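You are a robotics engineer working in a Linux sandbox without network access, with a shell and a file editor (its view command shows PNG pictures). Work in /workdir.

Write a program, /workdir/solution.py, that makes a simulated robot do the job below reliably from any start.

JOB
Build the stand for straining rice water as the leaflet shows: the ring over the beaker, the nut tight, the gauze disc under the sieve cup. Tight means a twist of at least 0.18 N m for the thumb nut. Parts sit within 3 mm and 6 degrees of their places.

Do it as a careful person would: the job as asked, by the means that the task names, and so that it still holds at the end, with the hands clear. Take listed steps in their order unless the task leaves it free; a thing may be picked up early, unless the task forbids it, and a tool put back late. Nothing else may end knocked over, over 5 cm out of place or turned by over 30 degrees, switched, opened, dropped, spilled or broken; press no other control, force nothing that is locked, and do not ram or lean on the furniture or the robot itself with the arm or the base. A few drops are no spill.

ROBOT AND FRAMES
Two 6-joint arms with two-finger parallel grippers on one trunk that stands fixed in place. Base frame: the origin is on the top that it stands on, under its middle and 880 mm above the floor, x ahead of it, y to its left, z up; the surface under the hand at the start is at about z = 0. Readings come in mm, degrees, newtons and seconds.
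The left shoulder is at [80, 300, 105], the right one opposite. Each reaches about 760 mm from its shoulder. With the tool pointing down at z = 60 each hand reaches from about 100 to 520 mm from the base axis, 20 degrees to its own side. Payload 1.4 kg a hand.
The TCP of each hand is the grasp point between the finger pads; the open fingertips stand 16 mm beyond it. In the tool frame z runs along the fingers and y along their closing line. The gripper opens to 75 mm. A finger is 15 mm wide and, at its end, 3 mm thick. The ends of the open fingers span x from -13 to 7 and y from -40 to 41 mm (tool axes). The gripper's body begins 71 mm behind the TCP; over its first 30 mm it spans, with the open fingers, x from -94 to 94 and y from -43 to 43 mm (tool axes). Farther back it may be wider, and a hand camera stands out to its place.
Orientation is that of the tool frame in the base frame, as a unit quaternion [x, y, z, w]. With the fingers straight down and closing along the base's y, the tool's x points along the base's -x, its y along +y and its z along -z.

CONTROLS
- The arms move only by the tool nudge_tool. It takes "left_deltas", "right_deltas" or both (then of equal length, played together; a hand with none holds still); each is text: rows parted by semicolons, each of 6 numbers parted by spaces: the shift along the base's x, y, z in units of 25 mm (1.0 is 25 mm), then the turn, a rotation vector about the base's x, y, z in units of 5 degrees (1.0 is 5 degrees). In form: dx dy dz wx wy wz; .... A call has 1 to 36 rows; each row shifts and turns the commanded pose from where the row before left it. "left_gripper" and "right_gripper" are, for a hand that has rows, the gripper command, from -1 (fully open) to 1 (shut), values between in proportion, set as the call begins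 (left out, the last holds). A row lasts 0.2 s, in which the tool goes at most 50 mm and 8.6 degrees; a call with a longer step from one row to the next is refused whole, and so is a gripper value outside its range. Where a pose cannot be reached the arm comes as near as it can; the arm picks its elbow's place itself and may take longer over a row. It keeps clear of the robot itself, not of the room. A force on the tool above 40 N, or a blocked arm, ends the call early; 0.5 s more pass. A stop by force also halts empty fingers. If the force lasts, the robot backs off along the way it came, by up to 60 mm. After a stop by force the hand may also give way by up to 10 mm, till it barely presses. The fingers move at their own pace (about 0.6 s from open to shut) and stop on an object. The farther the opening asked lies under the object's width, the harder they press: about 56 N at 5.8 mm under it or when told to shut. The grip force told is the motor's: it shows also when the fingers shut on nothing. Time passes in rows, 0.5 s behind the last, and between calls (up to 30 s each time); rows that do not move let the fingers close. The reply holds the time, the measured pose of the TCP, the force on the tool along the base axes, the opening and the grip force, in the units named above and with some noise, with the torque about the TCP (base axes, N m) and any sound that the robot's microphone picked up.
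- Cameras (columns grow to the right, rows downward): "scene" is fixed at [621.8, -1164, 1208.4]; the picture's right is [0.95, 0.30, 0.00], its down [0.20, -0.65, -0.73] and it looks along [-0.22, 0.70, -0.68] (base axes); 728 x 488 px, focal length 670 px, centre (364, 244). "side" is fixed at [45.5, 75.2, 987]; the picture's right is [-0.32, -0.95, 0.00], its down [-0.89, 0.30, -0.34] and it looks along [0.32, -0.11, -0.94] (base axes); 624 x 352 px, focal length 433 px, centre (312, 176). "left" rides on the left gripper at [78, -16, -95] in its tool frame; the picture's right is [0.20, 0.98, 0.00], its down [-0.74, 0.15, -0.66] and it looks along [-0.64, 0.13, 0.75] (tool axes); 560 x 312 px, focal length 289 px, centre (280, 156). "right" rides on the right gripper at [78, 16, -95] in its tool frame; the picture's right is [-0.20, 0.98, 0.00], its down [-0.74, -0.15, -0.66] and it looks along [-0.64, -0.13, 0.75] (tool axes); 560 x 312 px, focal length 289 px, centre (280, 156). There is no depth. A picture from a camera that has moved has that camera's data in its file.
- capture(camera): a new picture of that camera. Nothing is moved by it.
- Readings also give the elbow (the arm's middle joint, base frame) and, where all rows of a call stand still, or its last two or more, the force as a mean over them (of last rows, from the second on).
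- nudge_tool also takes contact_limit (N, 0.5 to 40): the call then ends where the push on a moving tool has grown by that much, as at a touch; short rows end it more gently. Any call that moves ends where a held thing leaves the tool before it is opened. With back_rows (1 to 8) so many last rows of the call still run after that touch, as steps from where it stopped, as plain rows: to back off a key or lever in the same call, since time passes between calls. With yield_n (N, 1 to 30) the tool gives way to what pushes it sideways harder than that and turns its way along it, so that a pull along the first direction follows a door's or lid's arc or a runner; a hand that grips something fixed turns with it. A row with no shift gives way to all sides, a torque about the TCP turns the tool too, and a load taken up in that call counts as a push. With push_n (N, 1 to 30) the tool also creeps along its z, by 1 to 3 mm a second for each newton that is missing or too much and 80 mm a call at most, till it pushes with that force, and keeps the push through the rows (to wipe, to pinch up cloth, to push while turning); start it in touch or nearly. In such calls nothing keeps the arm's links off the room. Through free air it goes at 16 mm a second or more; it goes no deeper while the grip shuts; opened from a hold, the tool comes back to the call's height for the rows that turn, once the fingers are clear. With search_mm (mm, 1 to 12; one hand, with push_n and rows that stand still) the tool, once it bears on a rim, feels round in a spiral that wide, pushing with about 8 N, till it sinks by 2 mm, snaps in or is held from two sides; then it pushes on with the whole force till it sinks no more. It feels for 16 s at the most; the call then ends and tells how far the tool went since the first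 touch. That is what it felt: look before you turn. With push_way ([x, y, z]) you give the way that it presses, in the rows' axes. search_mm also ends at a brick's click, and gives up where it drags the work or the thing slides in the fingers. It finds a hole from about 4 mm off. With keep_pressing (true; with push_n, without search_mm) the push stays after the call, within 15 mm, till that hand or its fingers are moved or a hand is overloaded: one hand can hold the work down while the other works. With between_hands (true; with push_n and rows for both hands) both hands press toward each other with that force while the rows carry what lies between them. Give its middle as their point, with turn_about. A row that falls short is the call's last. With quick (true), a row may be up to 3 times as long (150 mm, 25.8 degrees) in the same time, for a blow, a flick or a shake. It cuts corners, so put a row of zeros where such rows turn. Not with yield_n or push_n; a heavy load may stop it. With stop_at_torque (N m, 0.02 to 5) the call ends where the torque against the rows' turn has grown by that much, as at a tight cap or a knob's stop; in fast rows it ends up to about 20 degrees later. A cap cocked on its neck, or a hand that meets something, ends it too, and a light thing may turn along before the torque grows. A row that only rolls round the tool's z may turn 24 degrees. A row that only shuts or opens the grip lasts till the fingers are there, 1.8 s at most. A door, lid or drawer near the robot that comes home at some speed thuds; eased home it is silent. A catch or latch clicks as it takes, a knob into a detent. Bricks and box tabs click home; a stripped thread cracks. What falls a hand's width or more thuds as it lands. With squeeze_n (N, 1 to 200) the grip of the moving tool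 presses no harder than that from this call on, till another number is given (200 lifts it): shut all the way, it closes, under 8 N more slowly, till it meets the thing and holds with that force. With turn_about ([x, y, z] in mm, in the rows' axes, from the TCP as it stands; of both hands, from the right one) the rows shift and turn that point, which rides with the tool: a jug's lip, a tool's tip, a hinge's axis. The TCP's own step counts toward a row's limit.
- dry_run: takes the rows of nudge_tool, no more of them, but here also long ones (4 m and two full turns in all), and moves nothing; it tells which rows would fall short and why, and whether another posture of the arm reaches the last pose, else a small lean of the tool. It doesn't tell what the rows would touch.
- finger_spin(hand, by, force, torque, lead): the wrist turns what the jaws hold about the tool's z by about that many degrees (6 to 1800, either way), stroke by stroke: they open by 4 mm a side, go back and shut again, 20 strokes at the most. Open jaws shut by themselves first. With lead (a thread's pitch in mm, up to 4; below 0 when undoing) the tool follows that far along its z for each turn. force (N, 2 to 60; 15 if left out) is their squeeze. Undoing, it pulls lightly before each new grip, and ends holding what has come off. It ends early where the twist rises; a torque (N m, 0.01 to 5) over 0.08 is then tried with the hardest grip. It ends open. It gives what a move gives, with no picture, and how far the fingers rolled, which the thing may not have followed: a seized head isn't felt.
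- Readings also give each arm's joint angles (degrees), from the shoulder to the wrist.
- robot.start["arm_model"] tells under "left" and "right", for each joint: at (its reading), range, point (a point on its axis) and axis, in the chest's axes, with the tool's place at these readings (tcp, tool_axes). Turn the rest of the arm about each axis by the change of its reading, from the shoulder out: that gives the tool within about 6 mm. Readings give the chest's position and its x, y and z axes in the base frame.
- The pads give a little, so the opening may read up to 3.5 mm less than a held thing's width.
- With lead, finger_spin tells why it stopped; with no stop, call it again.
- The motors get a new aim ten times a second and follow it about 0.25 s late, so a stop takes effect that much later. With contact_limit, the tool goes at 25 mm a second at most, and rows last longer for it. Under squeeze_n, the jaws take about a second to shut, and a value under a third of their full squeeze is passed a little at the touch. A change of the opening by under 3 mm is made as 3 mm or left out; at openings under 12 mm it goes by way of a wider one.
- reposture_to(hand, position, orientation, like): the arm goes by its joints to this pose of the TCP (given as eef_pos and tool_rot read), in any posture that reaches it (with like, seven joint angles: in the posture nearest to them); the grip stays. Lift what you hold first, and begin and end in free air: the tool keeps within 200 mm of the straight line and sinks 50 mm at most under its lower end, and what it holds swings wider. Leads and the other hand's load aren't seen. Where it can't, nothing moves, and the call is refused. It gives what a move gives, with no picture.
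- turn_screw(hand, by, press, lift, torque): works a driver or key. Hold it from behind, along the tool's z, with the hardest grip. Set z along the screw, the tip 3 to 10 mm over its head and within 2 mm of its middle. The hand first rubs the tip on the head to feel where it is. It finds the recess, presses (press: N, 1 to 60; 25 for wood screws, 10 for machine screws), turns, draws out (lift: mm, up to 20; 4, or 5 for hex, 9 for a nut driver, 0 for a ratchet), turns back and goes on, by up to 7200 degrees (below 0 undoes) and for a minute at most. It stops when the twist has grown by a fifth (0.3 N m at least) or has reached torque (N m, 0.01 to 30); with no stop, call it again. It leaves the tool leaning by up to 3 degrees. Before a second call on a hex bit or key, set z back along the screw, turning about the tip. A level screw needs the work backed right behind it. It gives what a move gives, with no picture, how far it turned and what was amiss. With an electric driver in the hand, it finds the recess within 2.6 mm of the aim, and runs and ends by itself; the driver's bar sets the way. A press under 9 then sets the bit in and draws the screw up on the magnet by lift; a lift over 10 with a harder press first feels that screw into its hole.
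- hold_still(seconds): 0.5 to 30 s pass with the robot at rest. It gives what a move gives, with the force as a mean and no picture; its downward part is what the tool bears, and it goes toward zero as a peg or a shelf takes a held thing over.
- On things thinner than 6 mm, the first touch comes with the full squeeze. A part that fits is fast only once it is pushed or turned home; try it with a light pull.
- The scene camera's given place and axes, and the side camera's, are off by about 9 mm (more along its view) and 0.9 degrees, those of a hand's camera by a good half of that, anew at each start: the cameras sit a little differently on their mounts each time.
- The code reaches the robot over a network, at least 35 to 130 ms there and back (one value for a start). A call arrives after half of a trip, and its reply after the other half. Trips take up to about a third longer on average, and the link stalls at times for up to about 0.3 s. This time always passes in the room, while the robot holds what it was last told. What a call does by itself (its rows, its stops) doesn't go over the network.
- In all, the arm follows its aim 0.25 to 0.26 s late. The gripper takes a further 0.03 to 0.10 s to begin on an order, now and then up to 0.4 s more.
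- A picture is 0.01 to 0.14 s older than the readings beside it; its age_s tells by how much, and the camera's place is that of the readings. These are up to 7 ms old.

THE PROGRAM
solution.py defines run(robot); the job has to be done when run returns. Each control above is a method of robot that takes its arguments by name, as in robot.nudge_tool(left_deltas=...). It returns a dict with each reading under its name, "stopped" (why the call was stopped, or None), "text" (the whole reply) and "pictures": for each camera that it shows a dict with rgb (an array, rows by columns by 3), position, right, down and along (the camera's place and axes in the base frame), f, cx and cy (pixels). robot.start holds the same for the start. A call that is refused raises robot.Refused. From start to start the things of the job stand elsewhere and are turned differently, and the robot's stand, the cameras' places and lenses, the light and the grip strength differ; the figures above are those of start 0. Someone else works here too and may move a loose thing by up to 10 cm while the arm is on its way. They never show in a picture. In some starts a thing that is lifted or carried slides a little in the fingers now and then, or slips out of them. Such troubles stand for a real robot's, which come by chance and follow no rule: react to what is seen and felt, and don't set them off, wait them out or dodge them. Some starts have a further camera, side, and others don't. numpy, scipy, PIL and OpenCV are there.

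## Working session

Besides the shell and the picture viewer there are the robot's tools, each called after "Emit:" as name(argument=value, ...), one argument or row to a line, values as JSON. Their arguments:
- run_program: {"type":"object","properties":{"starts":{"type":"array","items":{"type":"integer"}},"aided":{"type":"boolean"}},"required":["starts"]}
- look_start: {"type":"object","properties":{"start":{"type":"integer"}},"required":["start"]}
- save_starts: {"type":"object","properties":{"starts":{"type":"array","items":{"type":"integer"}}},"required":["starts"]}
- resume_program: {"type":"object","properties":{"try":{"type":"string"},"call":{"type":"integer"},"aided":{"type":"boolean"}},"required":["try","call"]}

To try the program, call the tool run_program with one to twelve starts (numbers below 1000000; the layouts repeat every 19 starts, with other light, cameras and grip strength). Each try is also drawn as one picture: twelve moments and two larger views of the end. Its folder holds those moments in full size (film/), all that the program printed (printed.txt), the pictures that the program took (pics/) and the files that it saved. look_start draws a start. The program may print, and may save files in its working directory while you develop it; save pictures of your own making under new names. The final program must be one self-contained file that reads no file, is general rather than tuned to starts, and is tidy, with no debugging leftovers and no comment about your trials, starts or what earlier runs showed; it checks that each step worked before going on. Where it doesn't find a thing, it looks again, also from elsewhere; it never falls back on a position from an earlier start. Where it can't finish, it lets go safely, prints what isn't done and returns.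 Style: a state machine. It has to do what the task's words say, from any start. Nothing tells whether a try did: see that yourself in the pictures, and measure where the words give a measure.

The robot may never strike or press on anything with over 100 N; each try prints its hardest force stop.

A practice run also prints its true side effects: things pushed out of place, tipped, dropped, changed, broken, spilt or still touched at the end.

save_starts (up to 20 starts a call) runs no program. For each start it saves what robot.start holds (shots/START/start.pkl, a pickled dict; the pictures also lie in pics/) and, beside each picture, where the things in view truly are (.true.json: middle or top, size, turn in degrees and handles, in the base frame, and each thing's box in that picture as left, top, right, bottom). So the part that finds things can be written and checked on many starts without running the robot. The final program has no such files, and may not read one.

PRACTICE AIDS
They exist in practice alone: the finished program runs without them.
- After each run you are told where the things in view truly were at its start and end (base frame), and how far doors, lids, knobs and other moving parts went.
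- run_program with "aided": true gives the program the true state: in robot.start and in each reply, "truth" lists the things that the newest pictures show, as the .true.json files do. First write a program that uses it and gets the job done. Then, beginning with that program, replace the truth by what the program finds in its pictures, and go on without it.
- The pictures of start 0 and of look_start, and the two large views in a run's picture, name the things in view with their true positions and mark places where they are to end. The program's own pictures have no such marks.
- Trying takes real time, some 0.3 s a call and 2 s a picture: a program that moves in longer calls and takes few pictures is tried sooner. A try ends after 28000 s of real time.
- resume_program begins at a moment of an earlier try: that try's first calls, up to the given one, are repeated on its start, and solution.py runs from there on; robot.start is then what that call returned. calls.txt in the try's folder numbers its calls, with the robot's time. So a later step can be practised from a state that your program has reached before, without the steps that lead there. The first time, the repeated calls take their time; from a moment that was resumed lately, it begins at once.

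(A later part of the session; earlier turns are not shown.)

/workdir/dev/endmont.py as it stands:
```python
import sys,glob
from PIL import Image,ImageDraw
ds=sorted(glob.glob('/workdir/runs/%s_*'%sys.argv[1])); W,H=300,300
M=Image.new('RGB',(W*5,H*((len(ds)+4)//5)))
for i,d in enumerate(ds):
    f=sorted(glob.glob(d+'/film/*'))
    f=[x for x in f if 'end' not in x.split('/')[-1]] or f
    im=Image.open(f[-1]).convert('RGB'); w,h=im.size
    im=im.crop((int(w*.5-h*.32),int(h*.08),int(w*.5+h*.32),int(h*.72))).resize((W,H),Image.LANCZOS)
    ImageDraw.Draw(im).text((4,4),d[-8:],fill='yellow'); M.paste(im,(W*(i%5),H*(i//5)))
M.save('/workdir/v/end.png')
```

View /workdir/v/end.png

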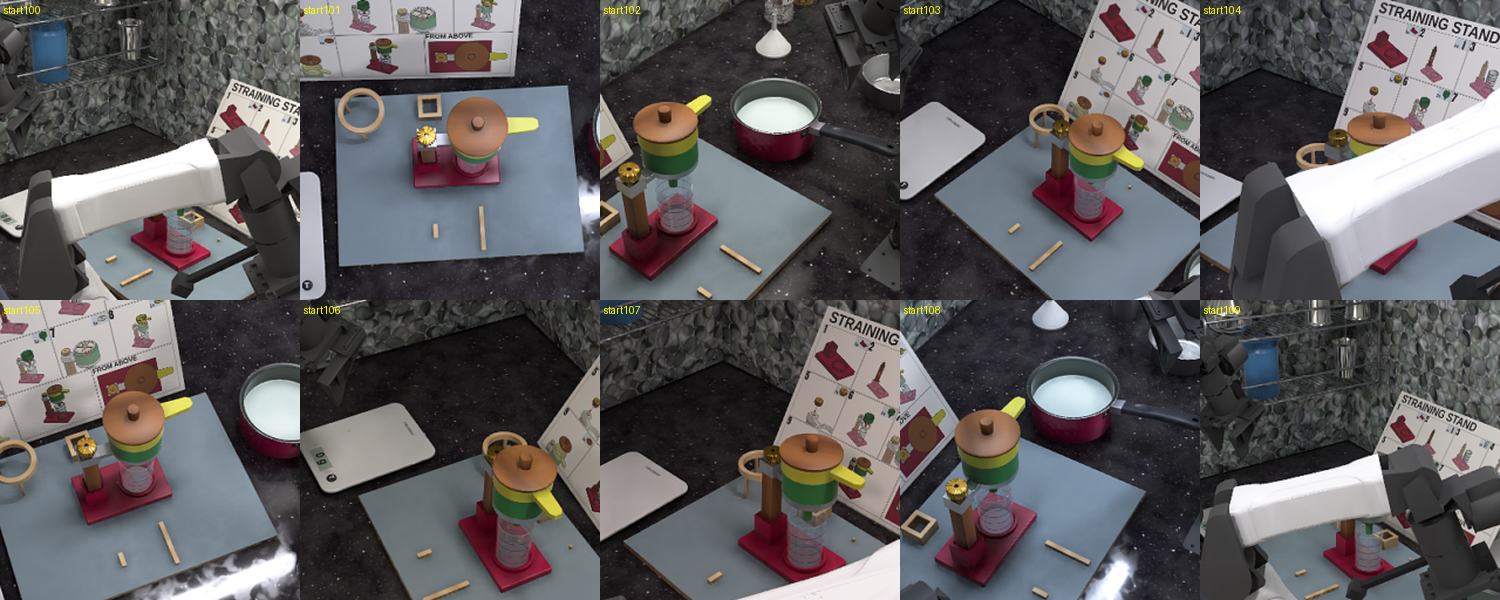

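Emit:
run_program(
  starts=[110,111,112,113,114,115,116,117,118],
  aided=false,
)

```text
start 110: the program ran to its end; ended at 1328 s after 743 calls; force stops 0; side effects: none; picture: runs/039_start110/film.png
truly, at the start (base frame, mm): square post middle [503.0, 85.0, 91.0], turned -90.0 degrees; measuring beaker middle [164.0, 197.0, 27.0], turned -101.0 degrees; ring arm middle [285.0, 45.0, 30.0], turned -90.0 degrees; filter cone middle [490.0, 200.0, 60.0], turned -90.0 degrees; gauze disc middle [374.0, 202.0, 21.0], turned -123.0 degrees; sieve cup middle [415.0, -107.0, 29.0], turned 0.0 degrees; sieve lid middle [285.0, -107.0, 28.0], turned -90.0 degrees; thumb nut middle [501.0, 39.0, 20.0], turned 63.0 degrees; saucepan middle [353.0, -271.0, 42.0], turned -175.0 degrees; kitchen scale middle [290.0, 365.0, 9.0], turned -88.0 degrees; kitchen scale tare button middle [206.0, 307.0, 19.0], slid to -0.0 (shut 0.0, open 2.0); stand foot middle [405.0, 45.0, 40.0], turned -90.0 degrees; steel bowl middle [325.0, -515.0, 26.0], turned -90.0 degrees; strainer parts board middle [385.0, 45.0, 35.0], turned -90.0 degrees; funnel middle [615.0, -500.0, 41.0], turned -50.0 degrees; plastic jar middle [455.0, 538.0, 309.0], turned -90.0 degrees
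truly, at the end (base frame, mm): square post middle [405.0, 90.0, 105.0], turned -90.0 degrees; measuring beaker middle [404.0, 17.0, 69.0], turned 115.0 degrees; ring arm middle [405.0, 40.0, 162.0], turned -91.0 degrees; filter cone middle [404.0, 17.0, 152.0], turned -88.0 degrees; gauze disc middle [404.0, 17.0, 174.0], turned -122.0 degrees; sieve cup middle [404.0, -6.0, 203.0], turned -89.0 degrees; sieve lid middle [404.0, 17.0, 229.0], turned -89.0 degrees; thumb nut middle [405.0, 89.0, 181.0], turned 49.0 degrees; kitchen scale tare button middle [206.0, 307.0, 19.0], slid to -0.0 (shut 0.0, open 2.0); kitchen scale middle [290.0, 365.0, 9.0], turned -88.0 degrees; steel bowl middle [325.0, -515.0, 26.0], turned -90.0 degrees; saucepan middle [353.0, -271.0, 42.0], turned -175.0 degrees; plastic jar middle [455.0, 538.0, 309.0], turned -90.0 degrees; top drawer unit drawer middle [152.0, -475.0, -125.0], slid to 0.0 (shut 0.0, open 475.0); jar lid middle [455.0, 538.0, 372.0], turned -90.0 degrees; strainer middle [303.0, -672.0, 20.0], turned -170.0 degrees
truly, parts that move: kitchen scale tare button slides from 0 (shut) to 2 (open) mm: -0 at the start, -0 to -0 on the way, -0 at the end; top drawer unit drawer slides from 0 (shut) to 475 (open) mm: 0 at the start, 0 to 0 on the way, 0 at the end
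nut: tight, the motors tell 0.45 N m
The stand is built.

start 111: the program ran to its end; ended at 1201 s after 701 calls; force stops 0; side effects: none; picture: runs/039_start111/film.png
truly, at the start (base frame, mm): square post middle [503.0, 35.0, 91.0], turned -90.0 degrees; measuring beaker middle [246.0, 172.0, 55.0], turned 112.0 degrees; ring arm middle [285.0, -5.0, 30.0], turned -90.0 degrees; filter cone middle [490.0, 150.0, 60.0], turned -90.0 degrees; gauze disc middle [367.0, 195.0, 21.0], turned 116.0 degrees; sieve cup middle [415.0, -157.0, 29.0], turned 0.0 degrees; sieve lid middle [255.0, -146.0, 28.0], turned -45.0 degrees; thumb nut middle [484.0, -7.0, 20.0], turned 75.0 degrees; saucepan middle [353.0, -321.0, 42.0], turned -175.0 degrees; kitchen scale middle [290.0, 315.0, 9.0], turned -88.0 degrees; kitchen scale tare button middle [206.0, 257.0, 19.0], slid to -0.0 (shut 0.0, open 2.0); plastic jar middle [455.0, 488.0, 309.0], turned -90.0 degrees; steel bowl middle [325.0, -565.0, 26.0], turned -90.0 degrees; stand foot middle [405.0, -5.0, 40.0], turned -90.0 degrees; strainer parts board middle [385.0, -5.0, 35.0], turned -90.0 degrees; jar lid middle [455.0, 488.0, 372.0], turned -90.0 degrees
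truly, at the end (base frame, mm): square post middle [406.0, 40.0, 105.0], turned -90.0 degrees; measuring beaker middle [406.0, -34.0, 69.0], turned 111.0 degrees; ring arm middle [405.0, -10.0, 162.0], turned -91.0 degrees; filter cone middle [405.0, -33.0, 152.0], turned -106.0 degrees; gauze disc middle [405.0, -35.0, 174.0], turned 89.0 degrees; sieve cup middle [405.0, -55.0, 203.0], turned -90.0 degrees; sieve lid middle [405.0, -33.0, 229.0], turned -46.0 degrees; thumb nut middle [406.0, 39.0, 181.0], turned 60.0 degrees; kitchen scale tare button middle [206.0, 257.0, 19.0], slid to -0.0 (shut 0.0, open 2.0); kitchen scale middle [290.0, 315.0, 9.0], turned -88.0 degrees; saucepan middle [353.0, -321.0, 42.0], turned -175.0 degrees; steel bowl middle [325.0, -565.0, 26.0], turned -90.0 degrees; plastic jar middle [455.0, 488.0, 309.0], turned -90.0 degrees; jar lid middle [455.0, 488.0, 372.0], turned -90.0 degrees; stand foot middle [405.0, -5.0, 40.0], turned -90.0 degrees; strainer parts board middle [385.0, -5.0, 35.0], turned -90.0 degrees
truly, parts that move: kitchen scale tare button slides from 0 (shut) to 2 (open) mm: -0 at the start, -0 to -0 on the way, -0 at the end
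nut: tight, the motors tell 0.48 N m
The stand is built.

start 112: the program ran to its end; ended at 1284 s after 721 calls; force stops 0; side effects: none; picture: runs/039_start112/film.png
truly, at the start (base frame, mm): square post middle [503.0, 35.0, 91.0], turned -90.0 degrees; measuring beaker middle [280.0, 150.0, 55.0], turned -90.0 degrees; ring arm middle [285.0, -5.0, 30.0], turned -90.0 degrees; filter cone middle [490.0, 150.0, 60.0], turned -90.0 degrees; gauze disc middle [382.0, 150.0, 21.0], turned -90.0 degrees; sieve cup middle [415.0, -157.0, 29.0], turned 0.0 degrees; sieve lid middle [247.0, -136.0, 28.0], turned 103.0 degrees; thumb nut middle [519.0, -86.0, 20.0], turned 48.0 degrees; saucepan middle [353.0, -321.0, 42.0], turned -175.0 degrees; kitchen scale middle [290.0, 315.0, 9.0], turned -88.0 degrees; kitchen scale tare button middle [206.0, 257.0, 19.0], slid to -0.0 (shut 0.0, open 2.0); plastic jar middle [455.0, 488.0, 309.0], turned -90.0 degrees; steel bowl middle [325.0, -565.0, 26.0], turned -90.0 degrees; stand foot middle [405.0, -5.0, 40.0], turned -90.0 degrees; strainer parts board middle [385.0, -5.0, 35.0], turned -90.0 degrees; funnel middle [615.0, -550.0, 41.0], turned -50.0 degrees
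truly, at the end (base frame, mm): square post middle [406.0, 40.0, 105.0], turned -90.0 degrees; measuring beaker middle [405.0, -33.0, 69.0], turned -92.0 degrees; ring arm middle [405.0, -10.0, 162.0], turned -91.0 degrees; filter cone middle [406.0, -35.0, 152.0], turned -104.0 degrees; gauze disc middle [406.0, -35.0, 174.0], turned -87.0 degrees; sieve cup middle [406.0, -57.0, 203.0], turned -89.0 degrees; sieve lid middle [405.0, -34.0, 229.0], turned 106.0 degrees; thumb nut middle [406.0, 39.0, 181.0], turned 30.0 degrees; kitchen scale tare button middle [206.0, 257.0, 19.0], slid to -0.0 (shut 0.0, open 2.0); kitchen scale middle [290.0, 315.0, 9.0], turned -88.0 degrees; saucepan middle [353.0, -321.0, 42.0], turned -175.0 degrees; steel bowl middle [325.0, -565.0, 26.0], turned -90.0 degrees; plastic jar middle [455.0, 488.0, 309.0], turned -90.0 degrees; top drawer unit drawer middle [152.0, -525.0, -125.0], slid to 0.0 (shut 0.0, open 475.0); strainer middle [303.0, -722.0, 20.0], turned -170.0 degrees; stand foot middle [405.0, -5.0, 40.0], turned -90.0 degrees
truly, parts that move: kitchen scale tare button slides from 0 (shut) to 2 (open) mm: -0 at the start, -0 to -0 on the way, -0 at the end; top drawer unit drawer slides from 0 (shut) to 475 (open) mm: 0 at the start, 0 to 0 on the way, 0 at the end
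nut: tight, the motors tell 0.46 N m
The stand is built.

start 113: the program ran to its end; ended at 1580 s after 1028 calls; force stops 0; side effects: none; picture: runs/039_start113/film.png
truly, at the start (base frame, mm): square post middle [503.0, -15.0, 91.0], turned -90.0 degrees; measuring beaker middle [252.0, 114.0, 55.0], turned -30.0 degrees; ring arm middle [285.0, -55.0, 30.0], turned -90.0 degrees; filter cone middle [490.0, 100.0, 60.0], turned -90.0 degrees; gauze disc middle [368.0, 113.0, 21.0], turned -155.0 degrees; sieve cup middle [415.0, -207.0, 29.0], turned 0.0 degrees; sieve lid middle [276.0, -214.0, 28.0], turned -178.0 degrees; thumb nut middle [546.0, -66.0, 14.0], turned 106.0 degrees; saucepan middle [353.0, -371.0, 42.0], turned -175.0 degrees; kitchen scale middle [290.0, 265.0, 9.0], turned -88.0 degrees; kitchen scale tare button middle [206.0, 207.0, 19.0], slid to -0.0 (shut 0.0, open 2.0); plastic jar middle [455.0, 438.0, 309.0], turned -90.0 degrees; stand foot middle [405.0, -55.0, 40.0], turned -90.0 degrees; strainer parts board middle [385.0, -55.0, 35.0], turned -90.0 degrees; jar lid middle [455.0, 438.0, 372.0], turned -90.0 degrees; steel bowl middle [325.0, -615.0, 26.0], turned -90.0 degrees
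truly, at the end (base frame, mm): square post middle [407.0, -10.0, 105.0], turned -91.0 degrees; measuring beaker middle [405.0, -83.0, 69.0], turned -32.0 degrees; ring arm middle [406.0, -60.0, 162.0], turned -91.0 degrees; filter cone middle [405.0, -84.0, 152.0], turned -100.0 degrees; gauze disc middle [405.0, -84.0, 174.0], turned -155.0 degrees; sieve cup middle [405.0, -107.0, 203.0], turned -90.0 degrees; sieve lid middle [404.0, -85.0, 229.0], turned -180.0 degrees; thumb nut middle [407.0, -11.0, 181.0], turned 108.0 degrees; kitchen scale tare button middle [206.0, 207.0, 19.0], slid to -0.0 (shut 0.0, open 2.0); kitchen scale middle [290.0, 265.0, 9.0], turned -88.0 degrees; saucepan middle [353.0, -371.0, 42.0], turned -175.0 degrees; plastic jar middle [455.0, 438.0, 309.0], turned -90.0 degrees; steel bowl middle [325.0, -615.0, 26.0], turned -90.0 degrees; jar lid middle [455.0, 438.0, 372.0], turned -90.0 degrees; top drawer unit drawer middle [152.0, -575.0, -125.0], slid to 0.0 (shut 0.0, open 475.0); stand foot middle [406.0, -55.0, 40.0], turned -91.0 degrees
truly, parts that move: kitchen scale tare button slides from 0 (shut) to 2 (open) mm: -0 at the start, -0 to -0 on the way, -0 at the end; top drawer unit drawer slides from 0 (shut) to 475 (open) mm: 0 at the start, 0 to 0 on the way, 0 at the end
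post: does not go in
post: does not go in
post: does not go in
post: not where it was thought to be
nut: tight, the motors tell 0.45 N m
The stand is built.

start 114: the program ran to its end; ended at 1292 s after 713 calls; force stops 0; side effects: none; picture: runs/039_start114/film.png
truly, at the start (base frame, mm): square post middle [503.0, 35.0, 91.0], turned -90.0 degrees; measuring beaker middle [257.0, 137.0, 55.0], turned 13.0 degrees; ring arm middle [285.0, -5.0, 30.0], turned -90.0 degrees; filter cone middle [490.0, 150.0, 60.0], turned -90.0 degrees; gauze disc middle [382.0, 150.0, 21.0], turned -90.0 degrees; sieve cup middle [415.0, -157.0, 29.0], turned 0.0 degrees; sieve lid middle [229.0, -149.0, 27.0], turned 77.0 degrees; thumb nut middle [526.0, -133.0, 20.0], turned 75.0 degrees; saucepan middle [353.0, -321.0, 42.0], turned -175.0 degrees; kitchen scale middle [290.0, 315.0, 9.0], turned -88.0 degrees; kitchen scale tare button middle [206.0, 257.0, 19.0], slid to -0.0 (shut 0.0, open 2.0); plastic jar middle [455.0, 488.0, 309.0], turned -90.0 degrees; steel bowl middle [325.0, -565.0, 26.0], turned -90.0 degrees; stand foot middle [405.0, -5.0, 40.0], turned -90.0 degrees; strainer parts board middle [385.0, -5.0, 35.0], turned -90.0 degrees; jar lid middle [455.0, 488.0, 372.0], turned -90.0 degrees
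truly, at the end (base frame, mm): square post middle [405.0, 40.0, 105.0], turned -90.0 degrees; measuring beaker middle [405.0, -34.0, 69.0], turned 11.0 degrees; ring arm middle [405.0, -10.0, 162.0], turned -91.0 degrees; filter cone middle [404.0, -33.0, 152.0], turned -105.0 degrees; gauze disc middle [405.0, -34.0, 174.0], turned -90.0 degrees; sieve cup middle [404.0, -55.0, 203.0], turned -89.0 degrees; sieve lid middle [404.0, -32.0, 229.0], turned 123.0 degrees; thumb nut middle [405.0, 39.0, 181.0], turned 50.0 degrees; kitchen scale tare button middle [206.0, 257.0, 19.0], slid to -0.0 (shut 0.0, open 2.0); kitchen scale middle [290.0, 315.0, 9.0], turned -88.0 degrees; saucepan middle [353.0, -321.0, 42.0], turned -175.0 degrees; steel bowl middle [325.0, -565.0, 26.0], turned -90.0 degrees; plastic jar middle [455.0, 488.0, 309.0], turned -90.0 degrees; jar lid middle [455.0, 488.0, 372.0], turned -90.0 degrees; top drawer unit drawer middle [152.0, -525.0, -125.0], slid to 0.0 (shut 0.0, open 475.0); stand foot middle [405.0, -5.0, 40.0], turned -90.0 degrees
truly, parts that move: kitchen scale tare button slides from 0 (shut) to 2 (open) mm: -0 at the start, -0 to -0 on the way, -0 at the end; top drawer unit drawer slides from 0 (shut) to 475 (open) mm: 0 at the start, 0 to 0 on the way, 0 at the end
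nut: stopped in row 6 (right hand): the held thing left the tool; the commanded pose is now the measured one
nut: tight, the motors tell 0.44 N m
The stand is built.

start 115: the program ran to its end; ended at 1209 s after 685 calls; force stops 0; side effects: none; picture: runs/039_start115/film.png
truly, at the start (base frame, mm): square post middle [503.0, 35.0, 91.0], turned -90.0 degrees; measuring beaker middle [260.0, 171.0, 55.0], turned 144.0 degrees; ring arm middle [285.0, -5.0, 30.0], turned -90.0 degrees; filter cone middle [490.0, 150.0, 60.0], turned -90.0 degrees; gauze disc middle [360.0, 173.0, 21.0], turned -50.0 degrees; sieve cup middle [415.0, -157.0, 29.0], turned 0.0 degrees; sieve lid middle [255.0, -144.0, 28.0], turned 18.0 degrees; thumb nut middle [527.0, -127.0, 20.0], turned 135.0 degrees; saucepan middle [353.0, -321.0, 42.0], turned -175.0 degrees; kitchen scale middle [290.0, 315.0, 9.0], turned -88.0 degrees; kitchen scale tare button middle [206.0, 257.0, 19.0], slid to -0.0 (shut 0.0, open 2.0); plastic jar middle [455.0, 488.0, 309.0], turned -90.0 degrees; steel bowl middle [325.0, -565.0, 26.0], turned -90.0 degrees; stand foot middle [405.0, -5.0, 40.0], turned -90.0 degrees; strainer parts board middle [385.0, -5.0, 35.0], turned -90.0 degrees; jar lid middle [455.0, 488.0, 372.0], turned -90.0 degrees
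truly, at the end (base frame, mm): square post middle [405.0, 40.0, 105.0], turned -90.0 degrees; measuring beaker middle [405.0, -33.0, 69.0], turned 143.0 degrees; ring arm middle [405.0, -10.0, 162.0], turned -90.0 degrees; filter cone middle [405.0, -33.0, 152.0], turned -101.0 degrees; gauze disc middle [404.0, -33.0, 174.0], turned -49.0 degrees; sieve cup middle [405.0, -56.0, 203.0], turned -89.0 degrees; sieve lid middle [406.0, -34.0, 229.0], turned 34.0 degrees; thumb nut middle [405.0, 39.0, 181.0], turned 121.0 degrees; kitchen scale tare button middle [206.0, 257.0, 19.0], slid to -0.0 (shut 0.0, open 2.0); kitchen scale middle [290.0, 315.0, 9.0], turned -88.0 degrees; saucepan middle [353.0, -321.0, 42.0], turned -175.0 degrees; steel bowl middle [325.0, -565.0, 26.0], turned -90.0 degrees; plastic jar middle [455.0, 488.0, 309.0], turned -90.0 degrees; jar lid middle [455.0, 488.0, 372.0], turned -90.0 degrees; strainer middle [303.0, -722.0, 20.0], turned -170.0 degrees; stand foot middle [405.0, -5.0, 40.0], turned -90.0 degrees
truly, parts that move: kitchen scale tare button slides from 0 (shut) to 2 (open) mm: -0 at the start, -0 to -0 on the way, -0 at the end
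nut: tight, the motors tell 0.46 N m
The stand is built.

start 116: the program ran to its end; ended at 1180 s after 658 calls; force stops 0; side effects: none; picture: runs/039_start116/film.png
truly, at the start (base frame, mm): square post middle [453.0, -15.0, 91.0], turned -90.0 degrees; measuring beaker middle [242.0, 79.0, 55.0], turned 61.0 degrees; ring arm middle [235.0, -55.0, 30.0], turned -90.0 degrees; filter cone middle [440.0, 100.0, 60.0], turned -90.0 degrees; gauze disc middle [332.0, 100.0, 21.0], turned -90.0 degrees; sieve cup middle [365.0, -207.0, 29.0], turned 0.0 degrees; sieve lid middle [212.0, -202.0, 28.0], turned 7.0 degrees; thumb nut middle [480.0, -155.0, 20.0], turned 62.0 degrees; saucepan middle [303.0, -371.0, 42.0], turned -175.0 degrees; kitchen scale middle [240.0, 265.0, 9.0], turned -88.0 degrees; kitchen scale tare button middle [156.0, 207.0, 19.0], slid to -0.0 (shut 0.0, open 2.0); stand foot middle [355.0, -55.0, 40.0], turned -90.0 degrees; strainer parts board middle [335.0, -55.0, 35.0], turned -90.0 degrees; plastic jar middle [405.0, 438.0, 309.0], turned -90.0 degrees; strainer leaflet middle [616.0, -80.0, 133.0], turned -91.0 degrees; funnel middle [565.0, -600.0, 41.0], turned -50.0 degrees
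truly, at the end (base frame, mm): square post middle [356.0, -9.0, 105.0], turned -90.0 degrees; measuring beaker middle [355.0, -83.0, 69.0], turned 64.0 degrees; ring arm middle [355.0, -59.0, 162.0], turned -91.0 degrees; filter cone middle [355.0, -83.0, 152.0], turned -87.0 degrees; gauze disc middle [355.0, -82.0, 174.0], turned -89.0 degrees; sieve cup middle [355.0, -105.0, 203.0], turned -89.0 degrees; sieve lid middle [356.0, -82.0, 229.0], turned 9.0 degrees; thumb nut middle [356.0, -10.0, 181.0], turned 62.0 degrees; kitchen scale middle [240.0, 265.0, 9.0], turned -88.0 degrees; kitchen scale tare button middle [156.0, 207.0, 19.0], slid to -0.0 (shut 0.0, open 2.0); saucepan middle [303.0, -371.0, 42.0], turned -175.0 degrees; plastic jar middle [405.0, 438.0, 309.0], turned -90.0 degrees; steel bowl middle [275.0, -615.0, 26.0], turned -90.0 degrees; stand foot middle [355.0, -55.0, 40.0], turned -90.0 degrees; strainer parts board middle [335.0, -55.0, 35.0], turned -90.0 degrees; steel tumbler middle [435.0, -685.0, 48.0], turned -90.0 degrees
truly, parts that move: kitchen scale tare button slides from 0 (shut) to 2 (open) mm: -0 at the start, -0 to -0 on the way, -0 at the end
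nut: tight, the motors tell 0.53 N m
The stand is built.

start 117: the program ran to its end; ended at 1205 s after 720 calls; force stops 0; side effects: none; picture: runs/039_start117/film.png
truly, at the start (base frame, mm): square post middle [503.0, 35.0, 91.0], turned -90.0 degrees; measuring beaker middle [262.0, 125.0, 55.0], turned 94.0 degrees; ring arm middle [285.0, -5.0, 30.0], turned -90.0 degrees; filter cone middle [490.0, 150.0, 60.0], turned -90.0 degrees; gauze disc middle [373.0, 131.0, 21.0], turned -153.0 degrees; sieve cup middle [415.0, -157.0, 29.0], turned 0.0 degrees; sieve lid middle [222.0, -155.0, 24.0], turned 170.0 degrees; thumb nut middle [378.0, 204.0, 20.0], turned 176.0 degrees; saucepan middle [353.0, -321.0, 42.0], turned -175.0 degrees; kitchen scale middle [290.0, 315.0, 9.0], turned -88.0 degrees; kitchen scale tare button middle [206.0, 257.0, 19.0], slid to -0.0 (shut 0.0, open 2.0); plastic jar middle [455.0, 488.0, 309.0], turned -90.0 degrees; steel bowl middle [325.0, -565.0, 26.0], turned -90.0 degrees; stand foot middle [405.0, -5.0, 40.0], turned -90.0 degrees; strainer parts board middle [385.0, -5.0, 35.0], turned -90.0 degrees; steel tumbler middle [485.0, -635.0, 48.0], turned -90.0 degrees
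truly, at the end (base frame, mm): square post middle [406.0, 40.0, 105.0], turned -90.0 degrees; measuring beaker middle [405.0, -34.0, 69.0], turned 94.0 degrees; ring arm middle [406.0, -10.0, 162.0], turned -90.0 degrees; filter cone middle [405.0, -34.0, 152.0], turned -106.0 degrees; gauze disc middle [406.0, -34.0, 174.0], turned -153.0 degrees; sieve cup middle [405.0, -56.0, 203.0], turned -91.0 degrees; sieve lid middle [405.0, -33.0, 229.0], turned -133.0 degrees; thumb nut middle [406.0, 39.0, 181.0], turned 165.0 degrees; kitchen scale tare button middle [206.0, 257.0, 19.0], slid to -0.0 (shut 0.0, open 2.0); kitchen scale middle [290.0, 315.0, 9.0], turned -88.0 degrees; saucepan middle [353.0, -321.0, 42.0], turned -175.0 degrees; steel bowl middle [325.0, -565.0, 26.0], turned -90.0 degrees; plastic jar middle [455.0, 488.0, 309.0], turned -90.0 degrees; stand foot middle [406.0, -5.0, 40.0], turned -90.0 degrees; strainer parts board middle [385.0, -5.0, 35.0], turned -90.0 degrees; strainer middle [303.0, -722.0, 20.0], turned -170.0 degrees
truly, parts that move: kitchen scale tare button slides from 0 (shut) to 2 (open) mm: -0 at the start, -0 to -0 on the way, -0 at the end
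nut: tight, the motors tell 0.44 N m
The stand is built.

start 118: the program ran to its end; ended at 1428 s after 784 calls; force stops 0; side effects: none; picture: runs/039_start118/film.png
truly, at the start (base frame, mm): square post middle [503.0, 35.0, 91.0], turned -90.0 degrees; measuring beaker middle [155.0, 100.0, 27.0], turned 101.0 degrees; ring arm middle [285.0, -5.0, 30.0], turned -90.0 degrees; filter cone middle [490.0, 150.0, 60.0], turned -90.0 degrees; gauze disc middle [382.0, 150.0, 21.0], turned -90.0 degrees; sieve cup middle [415.0, -157.0, 29.0], turned 0.0 degrees; sieve lid middle [269.0, -151.0, 28.0], turned -54.0 degrees; thumb nut middle [533.0, -104.0, 20.0], turned -168.0 degrees; saucepan middle [353.0, -321.0, 42.0], turned -175.0 degrees; kitchen scale middle [290.0, 315.0, 9.0], turned -88.0 degrees; kitchen scale tare button middle [206.0, 257.0, 19.0], slid to -0.0 (shut 0.0, open 2.0); plastic jar middle [455.0, 488.0, 309.0], turned -90.0 degrees; steel bowl middle [325.0, -565.0, 26.0], turned -90.0 degrees; stand foot middle [405.0, -5.0, 40.0], turned -90.0 degrees; strainer parts board middle [385.0, -5.0, 35.0], turned -90.0 degrees; jar lid middle [455.0, 488.0, 372.0], turned -90.0 degrees
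truly, at the end (base frame, mm): square post middle [405.0, 40.0, 105.0], turned -90.0 degrees; measuring beaker middle [405.0, -32.0, 69.0], turned -4.0 degrees; ring arm middle [405.0, -10.0, 162.0], turned -90.0 degrees; filter cone middle [404.0, -34.0, 152.0], turned -105.0 degrees; gauze disc middle [404.0, -33.0, 174.0], turned -91.0 degrees; sieve cup middle [404.0, -56.0, 203.0], turned -90.0 degrees; sieve lid middle [403.0, -33.0, 229.0], turned -36.0 degrees; thumb nut middle [405.0, 39.0, 181.0], turned -179.0 degrees; kitchen scale tare button middle [206.0, 257.0, 19.0], slid to -0.0 (shut 0.0, open 2.0); kitchen scale middle [290.0, 315.0, 9.0], turned -88.0 degrees; saucepan middle [353.0, -321.0, 42.0], turned -175.0 degrees; steel bowl middle [325.0, -565.0, 26.0], turned -90.0 degrees; plastic jar middle [455.0, 488.0, 309.0], turned -90.0 degrees; jar lid middle [455.0, 488.0, 372.0], turned -90.0 degrees; stand foot middle [405.0, -5.0, 40.0], turned -90.0 degrees; strainer parts board middle [385.0, -5.0, 35.0], turned -90.0 degrees
truly, parts that move: kitchen scale tare button slides from 0 (shut) to 2 (open) mm: -0 at the start, -0 to -0 on the way, -0 at the end
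beaker: not where it was thought to be
nut: tight, the motors tell 0.46 N m
The stand is built.
```

```bash
cd /workdir && for d in runs/038_* runs/039_*; do cmp -s solution.py $d/solution.py && echo -n "same " || echo -n "DIFF($d) "; done; echo; grep -c "development hook" solution.py; grep -hv "stand is built\|tight" runs/038_*/printed.txt runs/039_*/printed.txt | sed -E 's/stopped in row [0-9]+ \([a-z]+ hand\): //; s/; the commanded.*//' | sort | uniq -c; grep -l "left the tool" runs/03[89]_*/printed.txt; grep -h tight runs/03[89]_*/printed.txt | awk '{print $6}' | sort -n | sed -n '1p;$p'; python3 dev/endmont.py 039; ls runs/039_start113/film runs/039_start113/pics | head -60 | tr '\n' ' '
```

```text
same same same same same same same same same same same same same same same same same same same 
0
      1 beaker: not where it was thought to be
      2 cup: does not sit right
      1 disc: missed
      1 disc: the held thing left the tool
      1 lid: slid in the fingers
      1 nut: no free way for the left arm
      4 nut: the held thing left the tool
      1 nut: the other parts have moved
      3 post: does not go in
      1 post: not where it was thought to be
      1 ring: the other parts have moved
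runs/038_start105/printed.txt
runs/038_start107/printed.txt
runs/038_start108/printed.txt
runs/039_start114/printed.txt
0.44
0.53
runs/039_start113/film: 00_0s.png 01_66s.png 02_102s.png 03_169s.png 04_264s.png 05_367s.png 06_574s.png 07_748s.png 08_926s.png 09_1147s.png 10_1345s.png 11_1580s.png  runs/039_start113/pics: 000_left.json 000_left.png 000_right.json 000_right.png 000_scene.json 000_scene.png 000_side.json 000_side.png 003_left.json 003_left.png 004_right.json 004_right.png 009_right.json 009_right.png 017_right.json 017_right.png 021_right.json 021_right.png 027_right.json 027_right.png 037_right.json 037_right.png 042_left.json 042_left.png 043_right.json 043_right.png 049_left.json 049_left.png 050_right.json 050_right.png 068_left.json 068_left.png 069_right.json 069_right.png 073_left.json 073_left.png 074_right.json 074_right.png 078_left.json 078_left.png 079_right.json 079_right.png 081_right.json 081_right.png 090_left.json 
```

View /workdir/v/end.png

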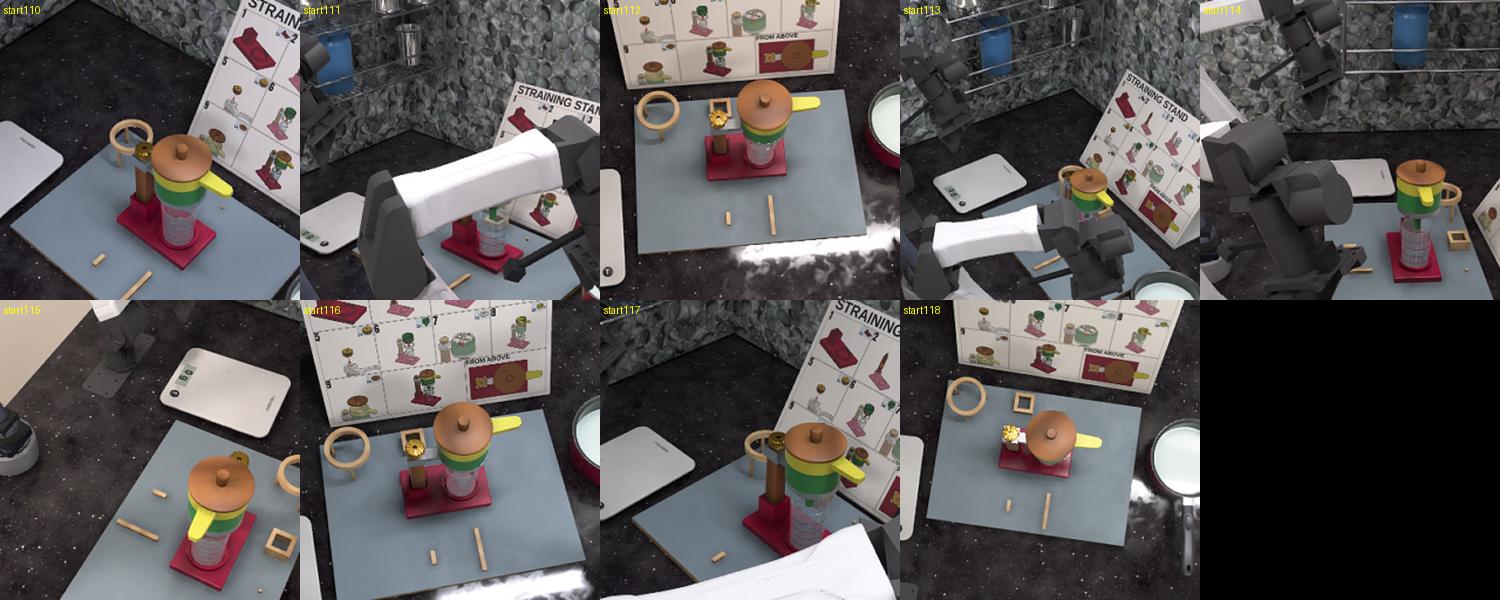

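View /workdir/runs/039_start113/film.png

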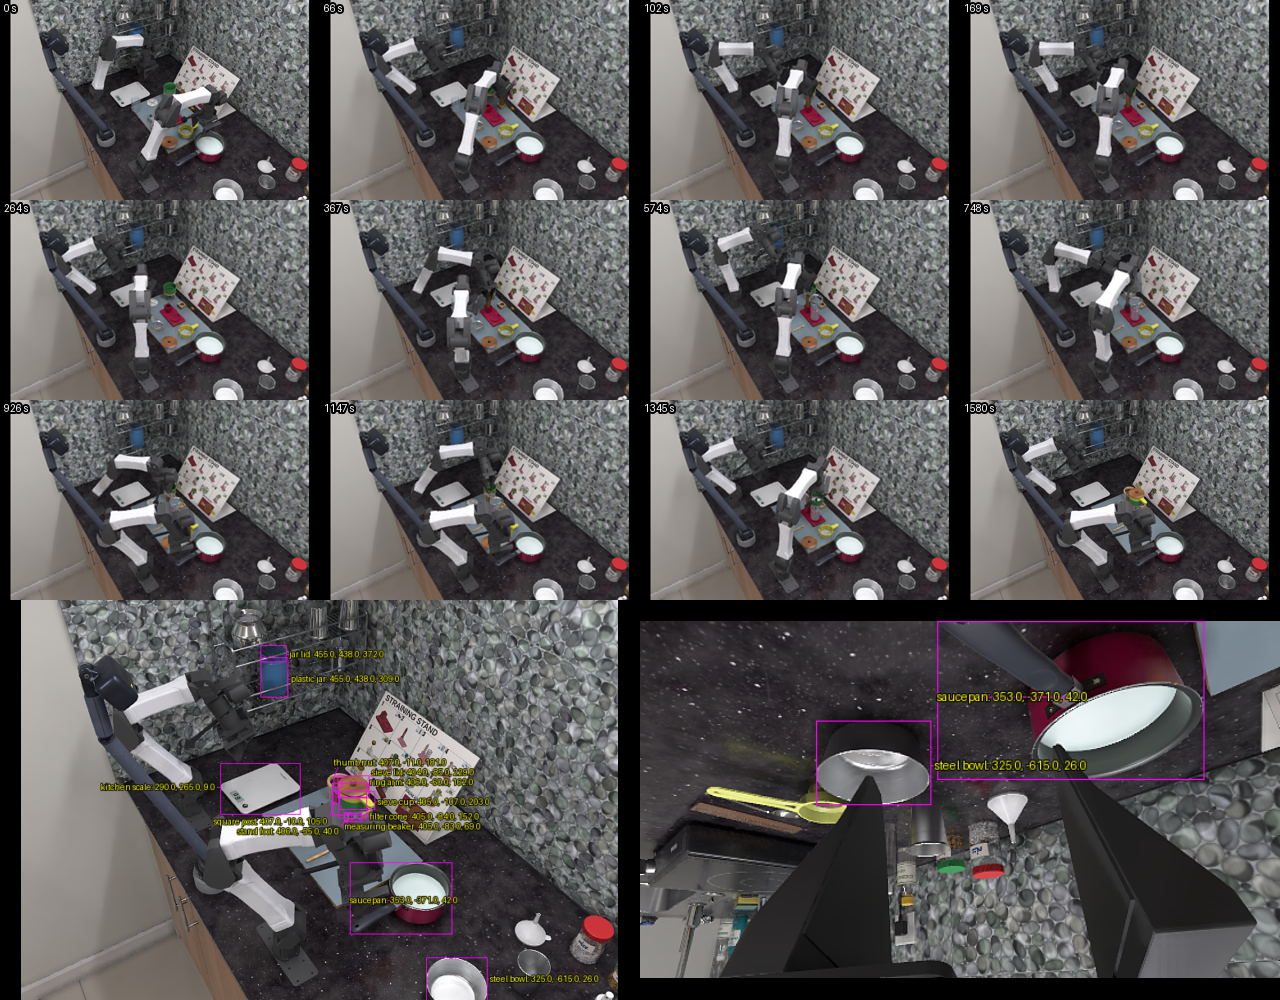

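```bash
cd /workdir && for d in runs/*start25*; do echo "$d: $(wc -l < $d/calls.txt) calls, $(wc -l < $d/solution.py) lines; $(tail -n 2 $d/printed.txt | cut -c1-140 | tr '\n' '|')"; done
```

```text
runs/004_start25: 8 calls, 98 lines;                         ~~~~^^^^^^^^^^^^|TypeError: Value after * must be an iterable, not NoneType|
runs/005_start25: 109 calls, 99 lines; rep right cmd [ 345. -290.  200.] d [ 2.3 -2.7 -0.5] dR [-0.5 -0.4 -0.6] None 122.1 F [0.9, 0.8, 1.1] w 75.0|rep right cmd [ 345. -250.  200.] d [-1.1  0.4 -0.6] dR [ 0.6 -0.4  1.7] None 123.0 F [-0.8, -0.5, -1.1] w 75.0|
runs/006_start25: 60 calls, 94 lines;  right cmd [385. -95.  38.] d [ 4.3 13.5  4.8] dR [ 2.  -0.8 -1. ] None 57.5 F [1.8, 1.6, 1.5] w 0.0| right cmd [ 375. -100.  150.] d [  3.9   6.9 -14. ] dR [ 0.8  0.3 -0.3] None 58.9 F [-0.3, -0.2, -0.1] w 0.0|
runs/007_start25: 42 calls, 82 lines;  left cmd [330.  90. 150.] d [-0.4  1.7  0.5] dR [ 0.6 -1.9 -2.2] None 37.2 F [-2.8, 1.5, -2.2] w 74.8| left cmd [330.  90. 150.] d [-1.3  1.   0.7] dR [ 0.2 -1.3 -1.1] None 38.0 F [-3.5, 2.2, -1.5] w 74.8|
runs/008_start25: 4 calls, 105 lines;     raise Refused(got["refused"])|Refused: row 2 steps farther than a row can; nothing moved|
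runs/009_start25: 106 calls, 106 lines; row 3 steps farther than a row can; nothing moved|row 2 steps farther than a row can; nothing moved|
runs/010_start25: 70 calls, 104 lines; rep left cmd [339.2 292.1 164.9] d [-5.2  0.4  5.3] dR [-0.9  1.  -0. ] None 1.1 F [1.3, 0.2, 1.0] w 75.0|rep left cmd [330.  80. 150.] d [-3.2  0.8  0.1] dR [-0.4  0.   0.9] None 2.3 F [-2.6, 1.1, -1.4] w 75.0|
runs/011_start25: 12 calls, 1584 lines; TypeError: can't multiply sequence by non-int of type 'numpy.bool'||
runs/012_start25: 180 calls, 1604 lines; nut: the right arm stopped: stopped in row 1 (right hand): the held thing left the tool; the commanded pose is now the measured one|calls 181 pictures 48 cpu 30|
runs/013_start25: 183 calls, 1802 lines; nut: the left arm is held up|calls 184 pictures 54 cpu 55|
runs/014_start25: 349 calls, 1806 lines; nut: the left arm stopped: stopped in row 5 (left hand): the held thing left the tool; the commanded pose is now the measured one|calls 175 pictures 20 cpu 5|
runs/015_start25: 352 calls, 1849 lines; 1 0.09 [-0.4  3.   0.4 -0.4  0.1  0.1] -48.68834410133861 56.0 -90.0 -90.0|calls 178 pictures 32 cpu 8|
runs/016_start25: 425 calls, 1862 lines; nut: not seen on the stud|calls 112 pictures 46 cpu 2|
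runs/017_start25: 435 calls, 1845 lines; disc: not seen in the hand|calls 122 pictures 26 cpu 15|
runs/018_start25: 573 calls, 1975 lines; The stand is built.|calls 148 pictures 35 cpu 38|
```

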